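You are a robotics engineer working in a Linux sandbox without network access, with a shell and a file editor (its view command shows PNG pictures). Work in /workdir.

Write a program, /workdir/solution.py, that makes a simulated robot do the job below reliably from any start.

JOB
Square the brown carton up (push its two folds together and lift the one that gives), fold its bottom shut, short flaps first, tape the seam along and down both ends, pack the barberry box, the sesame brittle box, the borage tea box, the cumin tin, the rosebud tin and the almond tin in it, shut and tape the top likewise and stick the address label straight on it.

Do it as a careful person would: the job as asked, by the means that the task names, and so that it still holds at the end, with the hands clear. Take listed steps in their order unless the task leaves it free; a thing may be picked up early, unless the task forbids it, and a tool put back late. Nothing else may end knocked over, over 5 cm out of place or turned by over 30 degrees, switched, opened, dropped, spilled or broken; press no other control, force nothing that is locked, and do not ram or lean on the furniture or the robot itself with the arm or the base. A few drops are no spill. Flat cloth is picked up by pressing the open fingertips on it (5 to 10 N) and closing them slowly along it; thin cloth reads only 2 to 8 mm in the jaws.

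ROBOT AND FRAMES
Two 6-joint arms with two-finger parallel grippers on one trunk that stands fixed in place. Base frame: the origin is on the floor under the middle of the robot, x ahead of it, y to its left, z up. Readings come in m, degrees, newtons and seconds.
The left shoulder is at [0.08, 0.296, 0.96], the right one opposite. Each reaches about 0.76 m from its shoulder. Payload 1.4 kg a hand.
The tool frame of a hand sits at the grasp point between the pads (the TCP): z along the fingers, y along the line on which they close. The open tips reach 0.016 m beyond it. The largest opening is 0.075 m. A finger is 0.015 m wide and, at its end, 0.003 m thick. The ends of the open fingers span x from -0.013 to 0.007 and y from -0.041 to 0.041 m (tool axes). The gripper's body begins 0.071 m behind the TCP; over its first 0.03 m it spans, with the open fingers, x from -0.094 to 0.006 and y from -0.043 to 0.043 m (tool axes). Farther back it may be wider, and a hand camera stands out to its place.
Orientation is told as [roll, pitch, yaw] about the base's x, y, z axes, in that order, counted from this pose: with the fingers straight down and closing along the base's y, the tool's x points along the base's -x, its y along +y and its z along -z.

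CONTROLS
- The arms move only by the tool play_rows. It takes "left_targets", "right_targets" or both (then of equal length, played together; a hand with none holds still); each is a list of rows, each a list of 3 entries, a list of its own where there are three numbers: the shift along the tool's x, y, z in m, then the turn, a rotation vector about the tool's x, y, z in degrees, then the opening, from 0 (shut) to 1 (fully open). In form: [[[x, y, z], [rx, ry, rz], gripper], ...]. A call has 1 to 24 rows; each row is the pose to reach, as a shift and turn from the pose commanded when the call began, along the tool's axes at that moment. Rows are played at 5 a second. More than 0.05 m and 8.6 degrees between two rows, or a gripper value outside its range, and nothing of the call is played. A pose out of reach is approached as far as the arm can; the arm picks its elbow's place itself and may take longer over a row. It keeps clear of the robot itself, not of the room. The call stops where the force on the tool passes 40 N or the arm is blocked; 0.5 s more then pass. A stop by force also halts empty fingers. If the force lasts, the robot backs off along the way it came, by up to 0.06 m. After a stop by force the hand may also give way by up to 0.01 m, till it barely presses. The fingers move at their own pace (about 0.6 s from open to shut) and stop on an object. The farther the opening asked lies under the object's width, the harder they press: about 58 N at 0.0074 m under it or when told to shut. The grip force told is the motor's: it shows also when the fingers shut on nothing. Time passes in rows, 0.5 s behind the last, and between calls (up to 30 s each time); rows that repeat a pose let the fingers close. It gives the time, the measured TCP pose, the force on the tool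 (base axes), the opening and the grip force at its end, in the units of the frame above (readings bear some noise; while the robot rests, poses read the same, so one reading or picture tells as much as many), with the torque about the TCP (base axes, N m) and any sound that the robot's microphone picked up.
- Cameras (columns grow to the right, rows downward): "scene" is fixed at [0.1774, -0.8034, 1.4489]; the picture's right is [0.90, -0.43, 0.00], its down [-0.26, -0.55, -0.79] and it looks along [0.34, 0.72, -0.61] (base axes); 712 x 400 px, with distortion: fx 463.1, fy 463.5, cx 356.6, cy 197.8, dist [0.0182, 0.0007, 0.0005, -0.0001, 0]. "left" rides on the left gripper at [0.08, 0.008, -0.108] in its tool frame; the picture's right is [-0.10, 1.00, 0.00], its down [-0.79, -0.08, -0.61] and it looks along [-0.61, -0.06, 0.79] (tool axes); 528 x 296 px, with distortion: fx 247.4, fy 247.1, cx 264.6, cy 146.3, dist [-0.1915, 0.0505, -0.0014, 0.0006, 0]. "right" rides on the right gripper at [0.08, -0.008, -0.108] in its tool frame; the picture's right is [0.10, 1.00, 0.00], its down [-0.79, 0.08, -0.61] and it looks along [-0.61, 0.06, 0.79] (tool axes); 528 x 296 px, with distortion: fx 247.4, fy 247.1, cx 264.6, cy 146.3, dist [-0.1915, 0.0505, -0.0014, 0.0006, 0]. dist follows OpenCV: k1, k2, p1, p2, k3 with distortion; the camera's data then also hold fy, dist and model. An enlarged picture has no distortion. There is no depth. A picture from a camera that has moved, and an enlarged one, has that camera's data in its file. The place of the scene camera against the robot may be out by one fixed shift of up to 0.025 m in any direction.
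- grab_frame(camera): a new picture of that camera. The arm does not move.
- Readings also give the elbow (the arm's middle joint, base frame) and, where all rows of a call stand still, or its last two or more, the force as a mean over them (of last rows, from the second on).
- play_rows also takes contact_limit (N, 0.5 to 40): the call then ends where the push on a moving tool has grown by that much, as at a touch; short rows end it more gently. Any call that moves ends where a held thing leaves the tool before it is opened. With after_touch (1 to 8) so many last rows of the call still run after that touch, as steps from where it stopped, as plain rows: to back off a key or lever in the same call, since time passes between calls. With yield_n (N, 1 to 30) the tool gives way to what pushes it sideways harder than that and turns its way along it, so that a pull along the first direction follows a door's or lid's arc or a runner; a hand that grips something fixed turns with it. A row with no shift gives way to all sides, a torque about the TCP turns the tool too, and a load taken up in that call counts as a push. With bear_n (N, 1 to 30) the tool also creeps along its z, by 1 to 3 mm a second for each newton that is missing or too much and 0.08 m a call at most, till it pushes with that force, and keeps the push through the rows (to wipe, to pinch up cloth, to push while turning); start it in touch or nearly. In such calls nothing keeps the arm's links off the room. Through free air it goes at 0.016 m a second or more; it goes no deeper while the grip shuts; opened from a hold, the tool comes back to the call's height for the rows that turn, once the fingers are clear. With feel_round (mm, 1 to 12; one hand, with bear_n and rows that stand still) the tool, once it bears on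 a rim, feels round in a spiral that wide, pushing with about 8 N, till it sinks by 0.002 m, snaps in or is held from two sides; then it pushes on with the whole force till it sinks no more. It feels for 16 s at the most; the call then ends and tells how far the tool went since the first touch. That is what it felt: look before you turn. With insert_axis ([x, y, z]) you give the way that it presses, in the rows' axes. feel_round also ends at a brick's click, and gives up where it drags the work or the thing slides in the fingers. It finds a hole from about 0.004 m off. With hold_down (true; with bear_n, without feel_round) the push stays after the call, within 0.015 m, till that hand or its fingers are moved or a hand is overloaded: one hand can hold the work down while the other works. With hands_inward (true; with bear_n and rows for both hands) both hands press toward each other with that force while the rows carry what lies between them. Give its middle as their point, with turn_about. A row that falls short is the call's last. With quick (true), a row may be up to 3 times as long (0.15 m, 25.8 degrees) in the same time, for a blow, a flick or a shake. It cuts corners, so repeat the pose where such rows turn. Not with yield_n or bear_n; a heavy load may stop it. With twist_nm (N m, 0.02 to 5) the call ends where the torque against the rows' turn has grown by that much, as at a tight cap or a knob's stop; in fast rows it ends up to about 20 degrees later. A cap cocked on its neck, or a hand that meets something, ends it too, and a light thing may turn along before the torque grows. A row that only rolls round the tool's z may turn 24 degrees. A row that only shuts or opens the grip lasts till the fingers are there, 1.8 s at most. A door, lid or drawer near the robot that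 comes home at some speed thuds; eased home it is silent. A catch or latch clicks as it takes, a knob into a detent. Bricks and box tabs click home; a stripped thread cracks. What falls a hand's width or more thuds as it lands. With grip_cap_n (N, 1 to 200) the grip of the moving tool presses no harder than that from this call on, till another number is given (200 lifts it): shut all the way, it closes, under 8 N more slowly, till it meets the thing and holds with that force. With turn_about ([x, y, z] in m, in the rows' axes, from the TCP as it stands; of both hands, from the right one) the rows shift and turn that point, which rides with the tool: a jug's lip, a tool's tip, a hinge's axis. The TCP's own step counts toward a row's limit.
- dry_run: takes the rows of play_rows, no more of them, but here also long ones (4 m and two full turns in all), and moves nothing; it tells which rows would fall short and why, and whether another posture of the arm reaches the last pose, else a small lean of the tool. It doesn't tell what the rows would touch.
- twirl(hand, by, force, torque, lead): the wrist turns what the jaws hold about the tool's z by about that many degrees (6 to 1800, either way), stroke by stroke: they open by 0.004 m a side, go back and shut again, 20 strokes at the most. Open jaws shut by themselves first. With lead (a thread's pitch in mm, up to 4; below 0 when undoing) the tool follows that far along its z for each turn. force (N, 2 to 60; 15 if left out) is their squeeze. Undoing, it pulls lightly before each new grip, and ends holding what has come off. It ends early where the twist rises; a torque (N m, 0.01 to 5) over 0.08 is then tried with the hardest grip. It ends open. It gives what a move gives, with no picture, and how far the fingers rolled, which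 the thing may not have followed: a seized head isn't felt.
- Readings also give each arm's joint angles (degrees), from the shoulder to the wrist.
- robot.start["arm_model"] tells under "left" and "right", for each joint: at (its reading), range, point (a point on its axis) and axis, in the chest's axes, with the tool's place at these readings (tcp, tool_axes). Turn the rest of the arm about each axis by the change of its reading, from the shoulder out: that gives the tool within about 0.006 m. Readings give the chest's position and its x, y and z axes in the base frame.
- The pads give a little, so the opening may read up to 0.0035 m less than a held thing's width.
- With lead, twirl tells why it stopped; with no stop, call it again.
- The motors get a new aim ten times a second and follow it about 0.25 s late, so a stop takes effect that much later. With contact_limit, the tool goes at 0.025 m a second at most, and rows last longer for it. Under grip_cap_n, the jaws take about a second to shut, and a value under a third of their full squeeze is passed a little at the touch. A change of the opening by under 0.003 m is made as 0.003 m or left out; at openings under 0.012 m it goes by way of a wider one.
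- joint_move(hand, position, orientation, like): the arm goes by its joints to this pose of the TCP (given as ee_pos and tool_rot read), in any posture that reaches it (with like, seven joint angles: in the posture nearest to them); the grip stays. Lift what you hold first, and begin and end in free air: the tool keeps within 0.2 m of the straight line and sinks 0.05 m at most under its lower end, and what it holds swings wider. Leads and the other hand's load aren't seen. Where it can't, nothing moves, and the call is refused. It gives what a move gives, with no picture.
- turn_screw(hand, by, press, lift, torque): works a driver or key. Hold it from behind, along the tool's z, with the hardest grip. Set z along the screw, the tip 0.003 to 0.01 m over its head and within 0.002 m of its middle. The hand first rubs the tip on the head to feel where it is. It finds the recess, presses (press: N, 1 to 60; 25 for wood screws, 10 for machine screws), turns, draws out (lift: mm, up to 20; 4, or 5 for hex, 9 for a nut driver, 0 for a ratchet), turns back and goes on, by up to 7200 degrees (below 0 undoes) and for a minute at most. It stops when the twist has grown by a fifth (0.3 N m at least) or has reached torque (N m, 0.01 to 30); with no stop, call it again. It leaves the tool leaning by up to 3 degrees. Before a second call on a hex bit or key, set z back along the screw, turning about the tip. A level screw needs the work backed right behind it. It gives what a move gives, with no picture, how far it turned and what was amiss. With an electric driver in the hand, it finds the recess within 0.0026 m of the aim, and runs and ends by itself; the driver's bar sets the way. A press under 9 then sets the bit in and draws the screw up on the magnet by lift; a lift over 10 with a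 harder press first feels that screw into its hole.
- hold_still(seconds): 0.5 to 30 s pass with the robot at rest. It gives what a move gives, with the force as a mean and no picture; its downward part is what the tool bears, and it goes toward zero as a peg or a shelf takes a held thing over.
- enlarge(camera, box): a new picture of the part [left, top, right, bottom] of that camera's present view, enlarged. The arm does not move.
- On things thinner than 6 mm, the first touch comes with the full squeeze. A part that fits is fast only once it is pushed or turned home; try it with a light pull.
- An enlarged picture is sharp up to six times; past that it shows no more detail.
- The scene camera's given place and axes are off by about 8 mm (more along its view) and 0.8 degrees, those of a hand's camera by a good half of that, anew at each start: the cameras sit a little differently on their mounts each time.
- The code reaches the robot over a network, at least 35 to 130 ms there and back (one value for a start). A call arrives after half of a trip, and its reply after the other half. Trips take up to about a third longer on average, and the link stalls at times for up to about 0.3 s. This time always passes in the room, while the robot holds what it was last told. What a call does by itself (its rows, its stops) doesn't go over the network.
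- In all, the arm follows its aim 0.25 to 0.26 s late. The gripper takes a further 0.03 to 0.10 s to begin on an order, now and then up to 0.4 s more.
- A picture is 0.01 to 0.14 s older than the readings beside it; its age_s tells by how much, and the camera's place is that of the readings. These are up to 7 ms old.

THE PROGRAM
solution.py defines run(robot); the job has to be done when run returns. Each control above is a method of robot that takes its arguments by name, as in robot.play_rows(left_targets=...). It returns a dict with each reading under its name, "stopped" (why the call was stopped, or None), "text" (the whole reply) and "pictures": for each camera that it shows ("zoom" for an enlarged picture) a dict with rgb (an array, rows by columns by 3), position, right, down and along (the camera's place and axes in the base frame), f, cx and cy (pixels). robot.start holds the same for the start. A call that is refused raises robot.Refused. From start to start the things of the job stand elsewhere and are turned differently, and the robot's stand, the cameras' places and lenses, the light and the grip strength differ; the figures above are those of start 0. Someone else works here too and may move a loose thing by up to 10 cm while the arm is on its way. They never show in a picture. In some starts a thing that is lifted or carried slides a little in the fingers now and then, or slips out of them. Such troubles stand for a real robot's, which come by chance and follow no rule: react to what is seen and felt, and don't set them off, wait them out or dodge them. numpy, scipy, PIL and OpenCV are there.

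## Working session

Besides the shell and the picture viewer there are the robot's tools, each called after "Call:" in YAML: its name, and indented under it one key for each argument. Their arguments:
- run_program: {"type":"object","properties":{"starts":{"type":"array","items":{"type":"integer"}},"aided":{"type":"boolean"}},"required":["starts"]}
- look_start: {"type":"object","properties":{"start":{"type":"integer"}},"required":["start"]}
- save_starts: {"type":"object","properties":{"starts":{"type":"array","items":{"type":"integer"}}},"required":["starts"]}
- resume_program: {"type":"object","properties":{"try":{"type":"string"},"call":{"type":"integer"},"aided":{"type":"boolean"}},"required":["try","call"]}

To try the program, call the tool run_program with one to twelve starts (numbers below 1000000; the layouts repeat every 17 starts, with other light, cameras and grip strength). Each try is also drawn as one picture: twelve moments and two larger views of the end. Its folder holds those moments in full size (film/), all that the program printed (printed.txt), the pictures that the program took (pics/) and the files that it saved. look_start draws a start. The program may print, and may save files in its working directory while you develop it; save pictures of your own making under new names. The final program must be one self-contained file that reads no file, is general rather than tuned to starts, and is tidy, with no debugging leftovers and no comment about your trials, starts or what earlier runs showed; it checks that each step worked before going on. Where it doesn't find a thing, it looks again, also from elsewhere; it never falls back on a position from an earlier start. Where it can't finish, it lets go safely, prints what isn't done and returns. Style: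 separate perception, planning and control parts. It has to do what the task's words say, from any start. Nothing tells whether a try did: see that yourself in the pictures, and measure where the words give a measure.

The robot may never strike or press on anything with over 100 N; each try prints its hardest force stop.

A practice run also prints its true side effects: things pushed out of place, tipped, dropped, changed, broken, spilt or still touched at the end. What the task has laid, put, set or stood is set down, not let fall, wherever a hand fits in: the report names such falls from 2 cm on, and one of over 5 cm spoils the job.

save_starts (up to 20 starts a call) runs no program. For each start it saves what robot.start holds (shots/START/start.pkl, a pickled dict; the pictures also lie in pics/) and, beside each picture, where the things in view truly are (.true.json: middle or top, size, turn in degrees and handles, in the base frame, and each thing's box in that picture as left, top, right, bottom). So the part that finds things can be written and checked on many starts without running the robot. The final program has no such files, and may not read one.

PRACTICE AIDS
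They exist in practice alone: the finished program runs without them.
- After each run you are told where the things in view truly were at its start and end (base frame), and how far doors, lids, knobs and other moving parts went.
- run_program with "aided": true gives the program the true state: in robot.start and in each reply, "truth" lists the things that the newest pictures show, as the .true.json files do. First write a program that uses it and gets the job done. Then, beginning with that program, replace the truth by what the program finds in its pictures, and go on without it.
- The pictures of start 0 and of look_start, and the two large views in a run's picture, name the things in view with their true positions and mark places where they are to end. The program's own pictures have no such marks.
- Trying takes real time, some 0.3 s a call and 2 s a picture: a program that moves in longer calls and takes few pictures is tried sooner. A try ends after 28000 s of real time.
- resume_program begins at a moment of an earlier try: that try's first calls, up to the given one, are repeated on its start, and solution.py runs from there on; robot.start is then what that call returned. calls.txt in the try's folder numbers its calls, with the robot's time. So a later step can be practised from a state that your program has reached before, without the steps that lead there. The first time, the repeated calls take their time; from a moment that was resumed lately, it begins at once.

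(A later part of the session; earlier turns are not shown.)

```bash
cd /workdir && grep -h 'fold right 135\|fold right 126' runs/091_start*/log.txt runs/088_start*/log.txt | cut -c1-70 | paste - - | column -t -s$'\t'; grep -h 'fold left 135\|fold left 126' runs/091_start*/log.txt | cut -c1-70 | paste - -;  echo; awk '/== 12/,0' runs/091_start10/log.txt | grep -v ' roll' | head -70 | cut -c1-190
```

```text
[239] fold left 135 (7.7 -8.1 -0.2) (-6.0 5.2 1.1)	[654] fold left 126 (5.5 -2.7 3.0) (-0.9 0.0 3.3)
[232] fold left 135 (3.1 -4.7 -1.0) (-3.4 4.1 -1.0)	[664] fold left 126 (4.0 -2.5 3.6) (3.1 -0.7 3.0)
[269] fold left 135 (7.0 -7.6 0.6) (-5.3 1.6 -2.5)	[250] fold left 135 (6.8 -6.4 1.4) (-4.3 2.8 -1.2)
[259] fold left 135 (4.1 -7.2 0.3) (-1.4 3.3 -0.9)	[258] fold left 135 (5.0 -6.8 0.3) (-5.2 2.4 -2.5)
[685] fold left 126 (2.6 -3.5 2.6) (1.4 -1.3 1.9)	[355] fold left 135 (7.5 -5.6 2.1) (-4.5 3.2 -2.5)
[827] fold left 126 (5.1 -2.6 3.2) (0.4 -1.2 1.1)	[209] fold left 135 (4.5 -8.4 0.2) (-2.7 2.4 2.6)
[679] fold left 126 (2.6 -2.6 2.0) (4.2 -0.1 2.2)	[241] fold left 135 (6.3 -4.4 -0.0) (-4.2 2.2 2.0)
[266] fold left 135 (4.8 -6.2 0.4) (-4.3 5.8 -1.4)	[295] fold left 135 (6.0 -5.9 0.9) (-5.3 3.4 -2.4)
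[263] fold left 135 (6.7 -5.5 1.9) (-5.3 3.6 2.5)	[738] fold left 126 (5.2 -3.7 2.9) (1.9 -2.3 3.0)

[630] == 12 shut and tape the top t=1190
[637] FIT (435 67) [57.4 91.1  0.1 -1.8  2.7  0.6] moved (0.8 -0.3) n481 s0.97 err (-3.0 4.7 0.5) 0.4d
[649] FIT (432 1.9) [94.  90.   0.1 -1.8  2.7  0.6] moved (2.1 1.9) n333 s0.95 err (-2.7 6.6 0.5) 1.0d
[649] shear 90.005 [0.432 0.002 0.792] 93.998
[650] fold left 12 (-4.7 -4.6 1.1) (0.8 -2.5 3.3)
[651] fold left 18 (-3.7 -2.4 0.0) (0.9 -2.7 3.5)
[652] fold left 75 (-3.3 -1.0 5.3) (0.7 -2.2 3.3)
[653] fold left 105 (1.5 -3.7 9.9) (-0.4 -0.2 3.3)
[654] fold left 126 (5.5 -2.7 3.0) (-0.9 0.0 3.3)
[655] fold left 35 (-0.8 0.7 4.4) (-0.4 -0.1 3.2)
[660] FIT (432 1.3) [94.1 90.  75.  -1.8  3.8  1. ] moved (-0.5 -0.7) n271 s0.87 err (-2.1 5.7 0.5) 0.1d
[666] fold right 12 (0.8 5.5 3.6) (0.8 1.3 0.7)
[667] fold right 18 (1.0 6.3 2.6) (0.7 1.5 0.9)
[668] fold right 75 (1.1 6.4 7.5) (0.7 1.1 1.0)
[669] fold right 105 (0.6 9.2 10) (0.4 0.1 0.9)
[670] fold right 126 (0.2 5.9 -0.4) (0.2 -1.1 0.7)
[671] fold right 35 (0.4 1.4 4.7) (0.5 0.3 0.9)
[680] FIT (456 -5.7) [149.1  90.1  75.   75.    3.7   1. ] moved (-4.3 -5.7) n380 s0.78 err (-2.8 4.2 0.5) 1.1d
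[692] creased back 61
[698] FIT (450 -5.4) [148.1  90.   85.   85.   -0.3  32.4] moved (-5.3 0.2) n431 s0.83 err (-0.3 3.2 0.5) -0.9d
[706] STOP left hand out of reach, approached as far as the arm can: row 8 (row 8: the arm would meet the robot's body; short by 0.003 m and 3.0 degrees)
[708] FAIL Trouble("a move ended early (left hand out of reach, approached as far as the arm can: row 8 (row 8: the arm would meet the robot's body; short by 0.003 m and 3.0 degrees))") clos
[711] state C(453 -7.0 748) y147 t90 sh92 b:90,90,90,90 t:86,82,11,28
[725] FIT (453 -3.1) [146.1  89.   80.   80.7   1.3  27.8] moved (2.6 2.3) n526 s0.95 err (-1.1 3.7 0.5) 0.1d
[732] FIT (453 -2.9) [146.1  88.9  80.   80.5   1.4  27.6] moved (-0.2 0.3) n520 s0.97 err (-1.3 4.0 0.5) 0.1d
[739] FIT (453 -3.3) [146.   88.9  80.   80.5   1.4  27.7] moved (0.2 -0.4) n506 s0.96 err (-1.3 3.7 0.5) -0.0d
[751] creased front 55
[755] FIT (457 1.3) [146.3  88.9  85.   85.   27.   23.9] moved (4.0 4.6) n376 s0.90 err (-2.9 3.1 0.5) 0.3d
[773] spanned (-3.5 -0.5 -0.9)
[778] FIT (455 1.9) [149.   88.9  90.   90.   90.   90. ] moved (-1.6 0.6) n375 s0.84 err (-2.5 0.6 0.5) 3.0d
[780] SPOT True tape 2,2,0.4d
[782] SPOT True tape 2,4,0.7d
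[783] down (1.0 0.9 -1.3)
[784] SPOT True tape 1,4,0.8d
[793] gun in hand (-2.3 0.2 7.3) -0.025 87 0.916
[796] gun in hand (-2.8 0.1 5.7) 0.82 90 0.978
[802] gun in hand (-3.1 0.2 4.0) 1.693 88 0.946
[807] gun in hand (-3.3 -0.3 0.7) 2.616 91 0.958
[817] gun in hand (-3.6 -0.0 0.4) 3.428 88 0.926
[825] gun in hand (-4.1 -0.1 -2.8) 4.128 71 0.755
[831] gun in hand (-4.3 -0.2 -5.1) 4.715 72 0.742
[841] gun in hand (-4.3 -0.3 -4.1) 4.883 82 0.872
[860] FIT (459 3.5) [146.4  88.9  90.   90.   90.   90. ] moved (3.9 1.7) n487 s0.90 err (-1.4 4.2 0.5) 0.4d
[860] seam [[-1.0, -1.0, -1.0, 0.6, 0.6, 0.7, 0.6, 0.7, 0.6, 0.6, 0.7], [-1.0, -1.0, 0.7, 0.7, 0.7, 0.7, 0.7, 0.7, 0.7, 0.7, 0.7], [0.6, 0.6, 0.6, 0.6, 0.6, 0.6, 0.7, 0.7, 0.7, 0.7, 0.7]]
[861] done 12 C(460 0.0 748) y146 t90 sh90 b:90,90,90,90 t:90,90,90,90
[861] == 13 set the carton for the label t=1595
[868] STOP stopped in row 18 (left hand): the arm was blocked; the commanded pose is now the measured one
[870] FAIL Trouble('a move ended early (stopped in row 18 (left hand): the arm was blocked; the commanded pose is now the measured one)') push_aside:2633>clamp:2589>move:1510>play:2900>play:
[873] state C(458 55 748) y-156 t90 sh90 b:90,90,90,90 t:90,90,90,90
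[890] arrive (-12 -7.3 -1.6) (-0.7 4.8 -0.7)
[895] clamp ['(-18 48 -41)', '(40 -48 -20)']
[906] FAIL Trouble('the carton is not as it should be') push_aside:2635>look:2570>look:2249>carton_standing:1842>fit_carton:2859>fit_carton:1812
[909] state C(298 26 748) y-147 t90 sh90 b:90,90,90,90 t:90,90,90,90
[923] arrive (0.2 0.1 -0.7) (4.4 3.4 9.2)
[928] clamp ['(-33 38 -50)', '(38 -39 -15)']
[939] FAIL Trouble('the carton is not as it should be') push_aside:2635>look:2570>look:2249>carton_standing:1842>fit_carton:2859>fit_carton:1812
[942] state C(296 24 748) y-146 t90 sh90 b:90,90,90,90 t:90,90,90,90
[956] arrive (0.2 -0.4 -2.5) (6.5 3.0 12)
[961] clamp ['(-34 40 -50)', '(35 -37 -16)']
[972] FAIL Trouble('the carton is not as it should be') push_aside:2635>look:2570>look:2249>carton_standing:1842>fit_carton:2859>fit_carton:1812
[975] state C(296 26 748) y-145 t90 sh90 b:90,90,90,90 t:90,90,90,90
[985] GAVE UP 13 set the carton for the labelbash: column: command not found
```

```bash
cd /workdir && cat src/j_job.py; sed -n '1,150p' src/h_work.py
```

```text
# ======================================================================================
# The job as a whole
# ======================================================================================

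ATTEMPTS = 4
TIDYING = "put the tape gun back", "take the hands clear"


def survey(hands, eyes):
    world = hands.world
    hands.park(*HANDS)
    eyes.survey(eyes.tour())
    if world.carton is None:
        raise Trouble("the carton is not to be seen")
    if GUN not in world.places:
        eyes.seek(GUN, "right")
    world.gun_home = world.places[GUN]


def steps_of(hands, eyes):
    goods, flat, gun, shut, label = (kind(hands, eyes) for kind in (Goods, Flat, Gun, Shut, Label))
    return [("look over the table", functools.partial(survey, hands, eyes)),
            ("lay the tape gun ready", gun.lay_crosswise),
            ("make room", goods.clear),
            ("square the carton up", flat.raise_tube),
            ("shut and tape the bottom", shut.close),
            ("turn the carton over", shut.turn_over),
            *[(f"pack the {name}", functools.partial(goods.pack, name)) for name in BERTHS],
            ("shut and tape the top", shut.close),
            ("set the carton for the label", shut.push_aside),
            ("put the tape gun back", gun.put_back),
            ("stick the label on", label.stick),
            ("take the hands clear", lambda: hands.park(*HANDS))]


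def carried_out(name, step, flaps):
    """Try a step; after each trouble, free the hands and look at the carton before beginning anew."""
    for _ in range(ATTEMPTS):
        try:
            step()
            return True
        except (Trouble, ArithmeticError, LookupError, ValueError) as trouble:
            print(f"Trying to {name}: {trouble}.")
            report(trouble)  #D
            flaps.let_go()
            if flaps.world.carton and flaps.world.carton.foot:
                with contextlib.suppress(Trouble):
                    flaps.look_at_flaps()
    return False


def run(robot):
    hands = Hands(robot, World())
    eyes = Eyes(hands)
    steps, flaps = steps_of(hands, eyes), Flaps(hands, eyes)
    for number, (name, step) in enumerate(steps):
        if not carried_out(name, step, flaps):
            undone = [name for name, _ in steps[number:]]
            for name, step in steps[number + 1:]:
                if name in TIDYING and hands.world.gun_home is not None and carried_out(name, step, flaps):
                    undone.remove(name)
            print("Not done: " + "; ".join(undone) + ".")
            return
    print("The carton is packed, taped and labelled.")


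# ======================================================================================
# The job, piece by piece
# ======================================================================================

FLAP_READING, HANDLE_READING = 0.003, 0.022


class Work:
    """What all pieces of the job share."""

    def __init__(self, hands, eyes):
        self.hands, self.eyes, self.world = hands, eyes, hands.world

    def ease(self, ways, width, *without, enough=0.02, carried=None):
        """How comfortably the hands take their poses among the things on the table."""
        return ease_of(self.hands.arms, ways, self.world.solids(*without)[1:], width, enough, carried)

    def way_in(self, hand, p, by=0.075):
        return way_in(self.hands.arms[hand], p, by)

    def pick(self, name, plan, width, opening, squeeze, weight):
        """Take a loose thing. plan() gives the hand, the grip, and the pose to close in, both in the thing's frame."""
        hands, eyes, places = self.hands, self.eyes, self.world.places

        def stays(planned):
            if not eyes.spot(name, [eyes.view(hand)]):
                return False
            return gap(planned @ closing, places[name] @ closing)[0] < 0.012

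        for _ in range(5):
            hand, grip, closing = plan()
            hands.travel(hand, self.way_in(hand, places[name] @ closing)[0], opening)
            if stays(places[name]):
                way = self.way_in(hand, places[name] @ closing)
                hands.move(**{hand: way})
                log('down', mm(hands.lag(hand)))  #D
                if hands.lag(hand)[2] > -0.012 and stays(places[name]):
                    break
                hands.move(**{hand: way[::-1]})
            eyes.seek(name, hand)
        else:
            raise Trouble(f"the {name} does not stay in place")
        hands.settle(hand)
        hands.take_hold(name, width, squeeze, hand)
        hands.held[hand] = Held(name, inverse(grip), places[name] @ closing @ inverse(grip), width, opening, weight)
        lifted = shifted(places.pop(name) @ closing, Z * 0.02)
        hands.move(**{hand: [lifted, self.way_in(hand, lifted, 0.055)[0]]})
        hands.check_hold(name, width, hand)
        return hand

    def put(self, hand, place):
        """Set what a hand holds down on the table."""
        hands, held = self.hands, self.hands.held[hand]
        way = self.way_in(hand, place @ inverse(held.place))
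        hands.arrive(None, **{hand: way[:2] + [shifted(way[2], Z * 0.006)]})
        hands.check_hold(held.name, held.width, hand)
        hands.held[hand], self.world.places[held.name] = None, place
        with contextlib.suppress(Trouble):
            hands.move(0.006, **{hand: Aim(way[2], -Z * 0.5)})
        hands.set_grip(**{hand: held.opening})
        hands.move(**{hand: way[::-1]})

    def let_go(self):
        """After a trouble: free the fingers, set back what is still held, and take the hands clear."""
        hands = self.hands
        for hand, held in hands.held.items():
            if held and not hands.holds(hand, held.width):
                below = (hands.pose(hand) @ held.place)[:2, 3]
                hands.held[hand], self.world.places[held.name] = None, pose((*below, held.origin[2, 3]), held.origin[:3, :3])
        with contextlib.suppress(Trouble):
            hands.move(0.01, **{hand: hands.pose(hand) for hand in HANDS})
        for action, hand in itertools.product((self.withdraw, self.set_back, hands.park), HANDS[::-1]):
            with contextlib.suppress(Trouble):
                action(hand)
        hands.start_anew()

    def withdraw(self, hand):
        hands = self.hands
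        if hands.holds(hand, FLAP_READING):
            hands.set_grip(**{hand: 0.026})
        if hands.space(hand).clearance(hands.joints(hand)) < 0.025:
            hands.move(0.012, **{hand: self.way_in(hand, hands.pose(hand))[1::-1]})

    def set_back(self, hand):
        if self.hands.held[hand]:
            self.put(hand, self.hands.held[hand].origin)


class Goods(Work):
    """The boxes and tins."""

    SQUEEZE, WEIGHT = 14, 0.7
    on_its_way = None

    def clear(self):
        """Set the goods that are in the carton's way, or behind it, where they can be packed from."""
        places, flat = self.world.places, Flat(self.hands, self.eyes)
        for name in GOODS:
            if name not in places:
                self.eyes.seek(name, "left")
        reserved = np.vstack([flat.swept(), self.work_room()])
        awkward = [name for name in GOODS if not self.packable(name, places[name], True)]
        pending = [name for name in GOODS if Obstacles(solids_of(name, places[name])).distance(reserved) < 0.015
                   or (name in awkward and places[name][1, 3] < 0.2)]
        pending.sort(key=lambda name: -np.linalg.norm(places[name][:3, 3] - ARM_BASE["left"]))
        needed = {name: self.hand_room(name) for name in pending}

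        def kept_free(name):
            return np.vstack([reserved] + [needed[other] for other in pending if other != name])

        while pending:
            name = best_of(pending, lambda name: self.plan_fetch(name, kept_free(name))[0], "the goods", 0.6)
            self.fetch(name, kept_free(name))
            pending.remove(name)

    def hand_room(self, name):
        """Balls that fill the room which the left hand needs near the table to take a good."""
        poses = [self.world.places[name] @ closing for _, closing in fetching_grips(name)]
        p = best_of(poses, lambda p: max(1e-3, self.grip_ease(name, "left", p, True)), f"the {name}", 0.7)
        balls = put(p, hand_balls(75))
        return balls[balls[:, 2] - balls[:, 3] < TABLE + 0.06]

    @staticmethod
    def work_room():
        spots = (SHORT_SPOT, LONG_SPOT, PACKING_SPOT)
        return np.array([(x, y, TABLE + 0.02, 0.155) for x, y, _ in spots])

    def opening(self, name):
        return min(FULL_OPENING, width_of(name) + 0.022)

    def grip_ease(self, name, hand, p, alone=False, carton=None):
        carton = carton or self.world.carton
        solids = self.world.solids(*(GOODS if alone else [name]), "carton")[1:] + (carton.solids() if carton.up[2] > 0.5 else [])
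        return ease_of(self.hands.arms, {hand: self.way_in(hand, p)}, solids, self.opening(name), 0.012)

    def packing_spin(self, name, place, alone=False):
        """The ease of the best packing grip on a good at a place, and that grip's spin."""
        carton = self.world.carton if self.world.carton.foot else Carton.standing(*PACKING_SPOT, foot=90)
        return max((self.grip_ease(name, "left", place @ packing_grip(name, spin), alone, carton), spin) for spin in spins_of(name))

    def packable(self, name, place, alone=False):
        return self.packing_spin(name, place, alone)[0] > 0.5

    def free_places(self, name, reserved):
        """Places on the table's left part, the roomiest and handiest first."""
        world = self.world
        others = Obstacles(world.solids(name)[1:])
        options = []
```

```bash
cd /workdir && sed -n '/^class Fit/,/^class Matches/p' src/c_see.py; grep -h 'fold right 135\|fold right 126' runs/091_start*/log.txt runs/088_start*/log.txt | cut -c7-50 | paste - - -
```

```text
class Fit:
    """A shape, solids(values), fitted to its outline in some views. spread is how far the guess may be off."""

    def __init__(self, solids, guess, spread, views, reaches=(0.03, 0.015, 0.008, 0.005), others=()):
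        guess, spread = np.asarray(guess, float), np.asarray(spread, float)
        x = np.zeros(len(guess))
        ranges = [max(0.1, np.linalg.norm(view.local(corners_of(solids(guess)).mean(0)))) for view in views]
        for reach in reaches:
            shape = solids(guess + x * spread)
            rows = [outline(view, shape, int(np.clip(reach / far * view.focal[0], 3, 60)), others) for view, far in zip(views, ranges)]
            found = [r[r[:, 6] > 0] for r in rows]

            def residuals(y):
                corners = corners_of(solids(guess + y * spread))
                return np.concatenate([misses(view, corners, r) * far for view, r, far in zip(views, found, ranges)])

            x, doubt = robust_fit(residuals, x, reach * 300, weight=0.05)
        self.values, self.doubt = guess + x * spread, doubt * spread
        self.count = int(np.sum(np.abs(residuals(x)) < 3))
        self.share = self.count / max(1, sum(map(len, rows)))

    def good(self, share=0.55, count=25):
        return self.share >= share and self.count >= count


def shift_and_turn(place, values):
    return turned_about(shifted(place, vec(values[0], values[1], 0)), place[:3, 3] + vec(values[0], values[1], 0), Z, values[2])


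def fit_thing(name, place, views, spread=(0.02, 0.02, 20), others=(), **options):
    """Fit a thing that rests on a level surface; gives its place and the fit."""
    fit = Fit(lambda values: solids_of(name, shift_and_turn(place, values)), np.zeros(3), spread, views, others=others, **options)
    return shift_and_turn(place, fit.values), fit


# ======================================================================================
# Perception: finding things on the table
# ======================================================================================

CELL = 0.005
GRID = np.stack(np.meshgrid(np.arange(0.12, 0.95, CELL), np.arange(-0.85, 0.85, CELL), indexing="ij"), -1)


def votes(views, z, *colours, doubt=0.7):
    """For each cell of a level grid: the share of the views that show one of the colours there."""
    points = np.column_stack([GRID.reshape(-1, 2), np.full(GRID[..., 0].size, z)])
    seen, hits = np.sum([view.shows(points, *colours) for view in views], axis=0)
    return (hits / (seen + doubt)).reshape(GRID.shape[:2])


def cells_near(point, radius):
    return np.linalg.norm(GRID - point[:2], axis=2) < radius


def cells_in(polygon, margin=0.0):
    return depth_inside(polygon, GRID.reshape(-1, 2)).reshape(GRID.shape[:2]) > margin


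def peak(shares, size):
    smooth = ndimage.uniform_filter(shares, round(size / CELL))
    return GRID[smooth >= 0.97 * smooth.max()].mean(0), smooth.max()


def patch(mask, bridge=3):
    """The cells of the largest patch of a mask."""
    labels, count = ndimage.label(ndimage.binary_opening(ndimage.binary_closing(mask, iterations=bridge), iterations=2))
    return GRID[labels == 1 + np.argmax(np.bincount(labels.ravel())[1:])] if count else None


def rectangle(cells):
    """Middle and heading of the long side of the least rectangle round some cells."""
    middle, sides, degrees = cv2.minAreaRect(cells.astype(np.float32))
    return np.array(middle), degrees + 90 * (sides[0] < sides[1])


def find_table(views):
    """The corners of the table, from the straight edges in a plan of it put together from all views."""
    points = np.column_stack([GRID.reshape(-1, 2), np.full(GRID[..., 0].size, TABLE)])
    steps, counts = np.zeros((2, *GRID.shape[:2], 3)), np.zeros((2, *GRID.shape[:2], 1))
    for view in views:
        seen = view.shows(points)[0].reshape(*GRID.shape[:2], 1)
        logs = np.log(sample(view.rgb, view.project(points).reshape(GRID.shape), cv2.INTER_LINEAR) + 4.0)
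        logs[..., ::2] = 3 * (logs[..., ::2] - logs[..., 1:2])
        for axis in (0, 1):
            both = np.roll(seen, -1, axis) & np.roll(seen, 1, axis)
            steps[axis] += both * np.clip(np.roll(logs, -1, axis) - np.roll(logs, 1, axis), -0.2, 0.2)
            counts[axis] += both
    steps /= counts + 1
    xs, ys = GRID[:, 0, 0], GRID[0, :, 1]
    across = np.linalg.norm(np.median(steps[0][:, np.abs(ys) < 0.55], axis=1), axis=1)
    front = xs[np.argmax(across * (xs > 0.17) * (xs < 0.42))]
    along = np.linalg.norm(np.median(steps[1][(xs > front + 0.02) & (xs < front + 0.4)], axis=0), axis=1)
    width = round(TABLE_WIDTH / CELL)
    along = ndimage.uniform_filter1d(along, 3)
    right = ys[np.argmax(along[:-width] * along[width:])]
    left = right + TABLE_WIDTH
    return np.array([(front, right), (front + TABLE_DEPTH, right), (front + TABLE_DEPTH, left), (front, left)])


def nearest_views(views, point, count=8):
    seeing = [view for view in views if view.shows(point[None])[0][0]]
    return sorted(seeing, key=lambda view: np.linalg.norm(view.local(point)) / min(view.focal[0], 500))[:count] or views[:1]


def guess_gun(views, area):
    orange = ndimage.maximum_filter(ndimage.uniform_filter(votes(views, TABLE + 0.03, "orange"), 5), 25) > 0.3
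    roll, strength = peak(votes(views, TABLE + 0.05, "orange", "red") * orange * area, 0.09)
    red = votes(views, TABLE + 0.04, "red")
    reach = [cells_near(roll + apply(lying(0, 0, a, 0), vec(-0.23, 0.037, 0) - ROLL)[:2], 0.025) for a in range(0, 360, 6)]
    axes = turn(Z, 6 * np.argmax([red[cells].sum() for cells in reach]))
    guess = pose(np.r_[roll, TABLE + GUN_HEIGHT] - axes @ ROLL, axes)
    return [guess] if strength > 0.1 else []


def guess_good(name, views, area):
    solid = GOODS[name]
    shares = votes(views, TABLE + solid.half[2], solid.colour) * area
    middle, strength = peak(shares, 0.045)
    if strength < 0.15:
        return []
    return [lying(*middle, degrees, TABLE + solid.half[2]) for degrees in ((0,) if solid.round else (0, 45, 90, 135))]


def guess_label(views, area):
    white = votes(views, TABLE + LABEL_HEIGHT, "white")
    dark = ndimage.uniform_filter(votes(views, TABLE + 0.02, "dark"), 21)
    middle, strength = peak((white - ndimage.uniform_filter(white, 41)) * np.minimum(dark, 0.3) / 0.3 * area, 0.07)
    cells = patch((white > 0.5) & cells_near(middle, 0.1))
    if cells is None or strength < 0.1:
        return []
    middle, degrees = rectangle(cells)
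    return [lying(*middle, wrap(degrees, 180), TABLE + LABEL_HEIGHT)]


def find_thing(name, views, area, others, share):
    """The place of a loose thing of which at least that share of the outline is seen, or None."""
    guesses = guess_gun(views, area) if name == GUN else guess_label(views, area) if name == LABEL else guess_good(name, views, area)
    fits = [fit_thing(name, guess, nearest_views(views, middle_of(name, guess)), others=others) for guess in guesses]
    place, fit = max(fits, key=lambda pair: pair[1].count, default=(None, None))
    return place if fit and fit.good(share) else None


def fit_on_side(x, y, degrees, shear, views, spread=(0.02, 0.02, 8, 0.5), others=()):
    return Fit(lambda values: Carton.on_side(*values).solids(), (x, y, degrees, shear), spread, views, others=others)


def find_flat_carton(views, area):
    cells = patch((votes(views, TABLE + 0.008, "brown") > 0.5) & area)
    if cells is None:
        return None
    middle, degrees = rectangle(cells)
    degrees = 90 + wrap(degrees - 90, 180)
    front = middle + level(degrees)[:2] * Carton.WIDTH / 2
    fit = fit_on_side(*front, degrees, 2, nearest_views(views, np.r_[middle, TABLE]))
    return Carton.on_side(*fit.values) if fit.good(0.3) else None


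# ======================================================================================
# Perception: calibration of arms and cameras from features that several views share
# ======================================================================================

SCENE_SPREAD = vec(0.015, 0.015, 0.02, 0.8, 0.8, 0.8)


def features(view):
    detector = cv2.SIFT_create(900, 3, 0.015, 10, 1.4, True)
    points, descriptors = detector.detectAndCompute(cv2.cvtColor(view.rgb, cv2.COLOR_RGB2GRAY), view.open)
    if len(points) < 5:
        return None
    small = np.array([p.size < 8 for p in points])
    descriptors = np.sqrt(descriptors / descriptors.sum(1, keepdims=True))
    return view.directions(np.array([p.pt for p in points]))[small], descriptors[small]


class Matches:
fold right 135 (-5.1 8.4 -1.6) (-0.1 -0.5 0.	fold right 126 (0.2 5.9 -0.4) (0.2 -1.1 0.7)	fold right 135 (-2.4 10 -0.6) (1.5 1.7 2.7)
fold right 126 (5.9 5.4 3.6) (-2.1 -2.5 0.9)	fold right 135 (-12 32 -38) (0.3 -0.9 0.8)	fold right 135 (-12 34 -38) (-2.5 -1.8 0.9)
fold right 135 (-6.6 31 -39) (-1.5 -1.8 1.2)	fold right 135 (-5.5 6.0 -0.5) (1.7 0.4 0.8)	fold right 126 (4.8 3.9 4.7) (0.7 -1.0 4.1)
fold right 135 (-4.3 7.2 -1.7) (0.5 -1.8 1.5	fold right 126 (1.4 2.7 2.5) (0.2 -1.4 0.1)	fold right 135 (0.2 9.8 2.9) (0.3 -0.0 0.3)
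fold right 126 (1.2 4.2 2.1) (-2.1 -2.3 0.2)	fold right 135 (-11 34 -40) (-0.9 -1.1 2.1)	fold right 135 (-4.9 33 -38) (-1.7 -2.9 0.4)
fold right 135 (-20 11 -53) (-5.2 -2.1 0.6)	fold right 135 (-0.6 8.4 0.9) (0.7 -0.5 1.8)	fold right 126 (2.3 3.7 1.8) (0.0 -1.3 1.7)
fold right 135 (-2.2 11 0.5) (1.9 0.1 0.7)	fold right 135 (-2.3 9.3 -2.2) (5.3 -8.1 27)	fold right 126 (4.2 6.8 3.4) (-1.5 -0.6 2.3)
fold right 135 (-3.2 9.9 -1.9) (2.0 0.2 1.8)	fold right 126 (3.2 5.0 3.3) (-0.7 -0.8 -0.3	fold right 135 (-2.6 11 -0.5) (2.0 -1.7 2.4)
fold right 135 (-0.4 10 -1.5) (3.7 -1.4 6.0)	fold right 135 (-2.0 12 0.3) (0.2 -0.1 0.9)	fold right 126 (5.9 5.3 3.4) (-1.7 -0.1 -0.3
```

View /workdir/runs/091_start10/film.png

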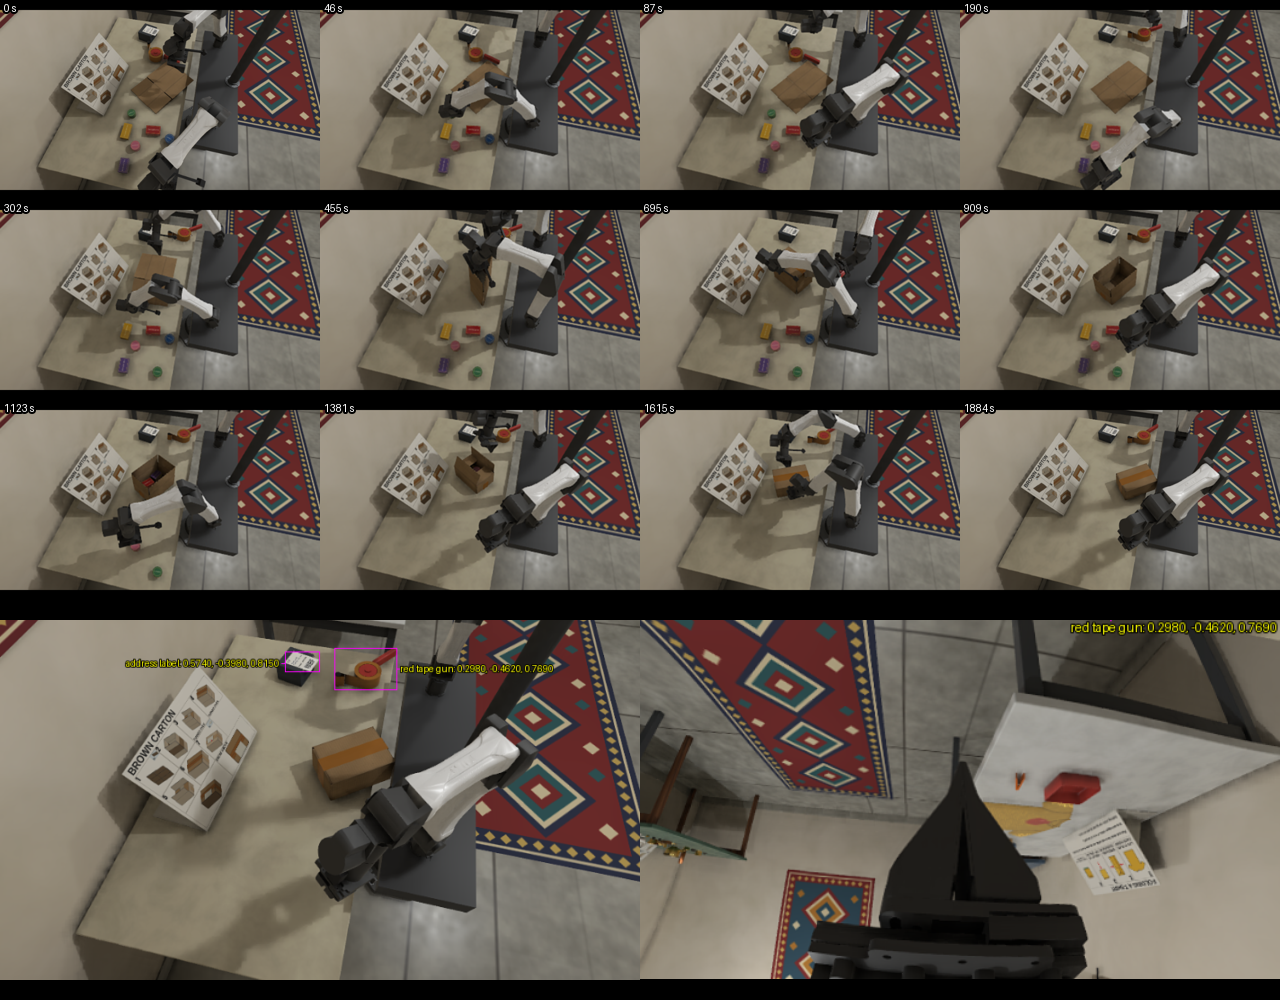

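```bash
cd /workdir && sed -n '864,870p' runs/091_start10/calls.txt | cut -c1-300; grep -n '' runs/091_start10/moves.txt | tail -n 400 | grep -E '^\S+\[?86[3-9]' | cut -c1-300 | head; cat dev/harness.py | head -90; for s in 2 9 11 15 16; do awk '/== 13/,/== 14/' runs/091_start$s/log.txt | cut -c1-140; done
```

```text
864 1605.8 s play_rows
865 1606.6 s play_rows
866 1607.4 s play_rows
867 1610.0 s play_rows
868 1614.7 s play_rows
869 1615.6 s joint_move
870 1616.3 s joint_move
648:863 1605 send R21 z0.806 w0.0 g40 
649:864 1606 send L2 z0.821 w0.0 g39 R2 z0.805 w0.0 g40 
650:865 1607 send L1 z0.823 w0.0 g40 R1 z0.803 w0.0 g40 
651:866 1607 send L1 z0.825 w0.0 g40 
652:867 1610 send L10 z0.826 w0.0 g40 R10 z0.808 w0.0 g40 
653:868 1615 send L18 z0.832 w0.0 g40 R18 z0.811 w0.0 g40 stopped in row 18 (left hand): the arm was blocked; the commanded pose is now the measured one
654:869 1616 resync 


# ---- development harness
import pickle, builtins, base64, zlib, traceback, time
np.set_printoptions(precision=4, suppress=True, linewidth=170, legacy='1.25')
_log = open('log.txt', 'w')
TRUTH = {}; _calls = open('moves.txt', 'w')
class Proxy:
    def __init__(s, robot): s._r = robot; s.Refused = robot.Refused; s.start = robot.start; s.calls = 0; s.clock = robot.start.get('clock', 0); s.note(s.start)
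    def note(s, r):
        for t in r.pop('truth', []): TRUTH[t['name']] = t
        s.clock = r.get('clock', s.clock); s.calls += r is not s.start; return r
    def __getattr__(s, n):
        def call(**k):
            r = s.note(getattr(s._r, n)(**k))
            if 'left_grip_width' in r and n not in ('grab_frame', 'enlarge'):
                f = [x for x in traceback.extract_stack() if x.name not in ('play', 'move', 'set_grip', 'settle', 'call', 'take_hold', 'arrive')][-1]
                builtins.print(s.calls, f'{s.clock:.0f}', f.name, *[f"{h[0].upper()}{len(k.get(h + '_targets', []))} z{r[h + '_ee_pos'][2]:.3f} w{r[h + '_grip_width'] * 1e3:.1f} g{r[h + '_grip_force']:.0f}" for h in HANDS if h + '_targets' in k], r.get('stopped') or '', *[l for l in r.get('text', '').splitlines() if l.startswith('heard')], file=_calls, flush=True)
            return r
        return call
    def __reduce__(s): return (int, ())
ROBOT = None
def log(*a): builtins.print(f'[{ROBOT.calls}]', *[np.round(x, 3) if isinstance(x, (float, np.ndarray)) else x for x in a], file=_log, flush=True)
def mm(v): return '(' + ' '.join(f'{x:.0f}' if abs(x) > 9.9 else f'{x:.1f}' for x in np.ravel(v) * 1000) + ')'
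def dump(x, name):
    import io
    class P(pickle.Pickler):
        def persistent_id(s, o): return o.__name__ if isinstance(o, type) and globals().get(o.__name__) is o and o.__module__ == __name__ else None
    b = io.BytesIO(); P(b).dump(x); open(name, 'wb').write(b.getvalue())
def undump(data):
    import io
    class U(pickle.Unpickler):
        def persistent_load(s, n): return globals()[n]
    return U(io.BytesIO(data)).load()
def tname(n): return {GUN:'red tape gun','carton':'brown carton'}.get(n,n)
def errs(W,T,names=None):
    out=[]
    for n in names or (*GOODS,GUN,LABEL,'carton'):
        t=T.get(tname(n))
        if n=='carton':
            if W.carton is None: out.append('carton MISSING'); continue
            p=W.carton.wall('front')[0]; y=heading(W.carton.u)-180
        elif n not in W.places: out.append(n[:4]+' MISSING'); continue
        else: P=W.places[n]; p=apply(P,(-.1425,.0515,0)) if n==GUN else P[:3,3]; y=heading(P[:3,0])-90*(n==LABEL)
        if t: out.append(f"{n[:4]} {(p-t['centre'])[0]*1e3:.0f},{(p-t['centre'])[1]*1e3:.0f}"+('' if 'tin' in n else f",{wrap(y-t['yaw'],180):.1f}d"))
    return ' | '.join(out)
def slim(E):
    v=E.overview; v.rgb=v.rgb[:0].reshape(0,v.rgb.shape[1],3); v.open=None; v.classes=0
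def overlay(v,solids,box=None,size=330,found=True):
    im=v.rgb.copy(); px=v.project(corners_of(solids)); c=(px.min(0)+px.max(0))/2; h=max(20,(px.max(0)-px.min(0)).max()*.6); k=size/(2*h)
    im=cv2.warpAffine(im,np.array([[k,0,size/2-k*c[0]],[0,k,size/2-k*c[1]]]),(size,size),flags=cv2.INTER_CUBIC)
    f=lambda p:tuple(np.clip((p-c)*k+size/2,-9999,9999).round().astype(int).tolist())
    rows=outline(v,solids,5); C=corners_of(solids)
    for r in rows:
        p=v.project(C[int(r[0])]+(C[int(r[1])]-C[int(r[0])])*r[2])[0]; cv2.circle(im,f(p),1,(0,255,0) if r[6] else (0,255,255),-1)
        if r[6] and found: cv2.line(im,f(p),f(p+r[3:5]*(r[5]-p@r[3:5])),(255,0,255),1)
    return im
def sheet(ims,n=4,name='view/a.png'):
    ims=list(ims); ims+=[ims[0]*0]*(-len(ims)%n); cv2.imwrite(name,np.vstack([np.hstack(ims[i:i+n]) for i in range(0,len(ims),n)])[:,:,::-1])
def snap(*a, **k): pass
[845] == 13 set the carton for the label t=1562
[851] clamp ['(-15 -13 -3.4)', '(12 2.2 -1.4)']
[862] FIT (454 62) [-155.4   90.1   90.    90.    90.    90. ] moved (-1.5 1.9) n534 s0.94 err (-7.3 -2.0 0.5) -0.4d
[863] done 13 C(461 64 748) y-155 t90 sh90 b:90,90,90,90 t:90,90,90,90
[863] == 14 put the tape gun back t=1610
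[902] == 13 set the carton for the label t=1665
[909] clamp ['(-11 -9.5 -3.5)', '(10 2.5 -0.4)']
[920] FIT (454 60) [-156.1   90.2   90.    90.    90.    90. ] moved (-1.3 0.2) n626 s0.89 err (1.2 3.9 0.5) 0.9d
[921] done 13 C(454 56 748) y-157 t90 sh90 b:90,90,90,90 t:90,90,90,90
[921] == 14 put the tape gun back t=1714
[832] == 13 set the carton for the label t=1544
[838] clamp ['(-10 -11 -2.6)', '(10 1.1 -2.8)']
[849] FIT (454 61) [-156.7   90.1   90.    90.    90.    90. ] moved (-1.0 1.4) n361 s0.87 err (-2.5 1.7 0.5) 0.3d
[850] done 13 C(418 75 748) y-157 t90 sh90 b:90,90,90,90 t:90,90,90,90
[850] == 14 put the tape gun back t=1594
[850] == 13 set the carton for the label t=1554
[858] clamp ['(-14 -11 -2.7)', '(10 2.6 -1.8)']
[869] FIT (454 60) [-156.1   90.2   90.    90.    90.    90. ] moved (-0.6 0.3) n635 s0.89 err (-7.2 1.0 0.5) -0.1d
[870] done 13 C(462 59 748) y-156 t90 sh90 b:90,90,90,90 t:90,90,90,90
[870] == 14 put the tape gun back t=1603
[989] == 13 set the carton for the label t=1828
[996] clamp ['(-10 -11 -3.1)', '(12 1.4 -3.2)']
[1007] FIT (454 60) [-156.3   90.1   90.    90.    90.    90. ] moved (-0.5 0.3) n588 s0.90 err (-7.5 -0.2 0.5) 0.7d
[1008] done 13 C(462 60 748) y-157 t90 sh90 b:90,90,90,90 t:90,90,90,90
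[1008] == 14 put the tape gun back t=1876
```

```bash
cd /workdir && awk '/FAIL/,0' runs/091_start8/log.txt | grep -v ' roll' | head -24 | cut -c1-190; echo; awk '/fold right 35/,0' runs/091_start12/log.txt | grep -v ' roll' | head -14 | cut -c1-190;
```

```text
[109] FAIL Trouble('a move ended early (stopped in row 5 (left hand): the held thing left the tool; the commanded pose is now the measured one)') clear:1958>fetch:2027>pick:1892>move:1510>pl
[112] state C(460 125 818) y-90 t0 sh2 b:0,-0,0,0 t:0,-0,0,0
[120] SPOT True bora 2,-4,-0.2d
[123] SPOT True bora 1,-4,-0.6d
[126] SPOT True bora 2,-5,0.8d
[127] down (1.0 0.5 -1.0)
[128] SPOT True bora 3,-5,2.0d
[134] fetch borage tea box left 1.0 [0.39  0.625] 0.046
[143] SPOT True sesa 1,-2,-0.2d
[144] down (-0.8 -3.4 -4.6)
[145] SPOT True sesa 1,-2,-0.7d
[150] fetch sesame brittle box left 1.0 [0.515 0.425] 0.047
[158] == 3 square the carton up t=277
[165] FIT (506 122) [89.8  1.5] moved (-0.0 0.5) n577 s0.99 err (1.3 -3.3 0.0) -0.2d
[165] slide 7 ((38, 38), (0, 0), 0) [0.46  0.12  0.742]
[178] rise (-1.0 -0.1) ['(0.7 -1.7 0.1)', '(0.1 2.1 -0.0)']
[179] clamped ['(-0.6 3.2 -1.2)', '(0.2 -2.1 -0.3)']
[180] slid ['(-1.9 4.8 -1.3)', '(1.2 -0.2 1.0)']
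[190] FIT (460 117) [89.6  1.8] moved (0.0 -2.9) n554 s1.00 err (-45 -7.9 0.0) -0.4d
[203] rise (-1.0 0.1) ['(-0.9 -1.4 0.1)', '(-1.0 2.3 -0.3)']
[204] push 0 5 (4.5) (-0.2 2.6 0.2) (-0.6 -1.9 0.6)
[205] push 8 6 (4.0) (0.0 2.9 0.2) (1.6 -0.9 4.8)
[206] push 8 9 (5.3) (0.2 3.6 -0.0) (-0.2 -1.7 1.3)
[207] push 8 12 (5.8) (0.4 3.5 0.1) (-0.6 -2.4 -1.2)

[286] fold right 35 (-1.9 17 5.7) (1.8 -0.7 1.0)
[295] FIT (455 -1.2) [149.4  87.1  74.7  75.   -2.2   2.6] moved (-5.4 -1.2) n371 s0.72 err (-3.8 -2.4 -0.5) -0.6d
[308] creased back 76
[314] FAIL Trouble('the carton is not as it should be') close:2573>shut:2357>pinch_long:2393>glance:2255>carton_standing:1842>fit_carton:2859>fit_carton:1812
[317] state C(460 86 818) y-32 t0 sh87 b:79,8,1,-6 t:-1,1,1,-0
[330] FAIL Trouble('the carton is not as it should be') close:2573>shut:2340>look_at_flaps:2375
[333] state C(460 86 818) y-32 t0 sh87 b:79,8,1,-6 t:-1,1,1,-0
[343] FAIL Trouble('the carton is not as it should be') close:2573>shut:2340>look_at_flaps:2375
[346] state C(460 86 818) y-32 t0 sh87 b:79,8,1,-6 t:-1,1,1,-0
[356] FAIL Trouble('the carton is not as it should be') close:2573>shut:2340>look_at_flaps:2375
[359] state C(460 86 818) y-32 t0 sh87 b:79,8,1,-6 t:-1,1,1,-0
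[362] GAVE UP 4 shut and tape the bottom
```

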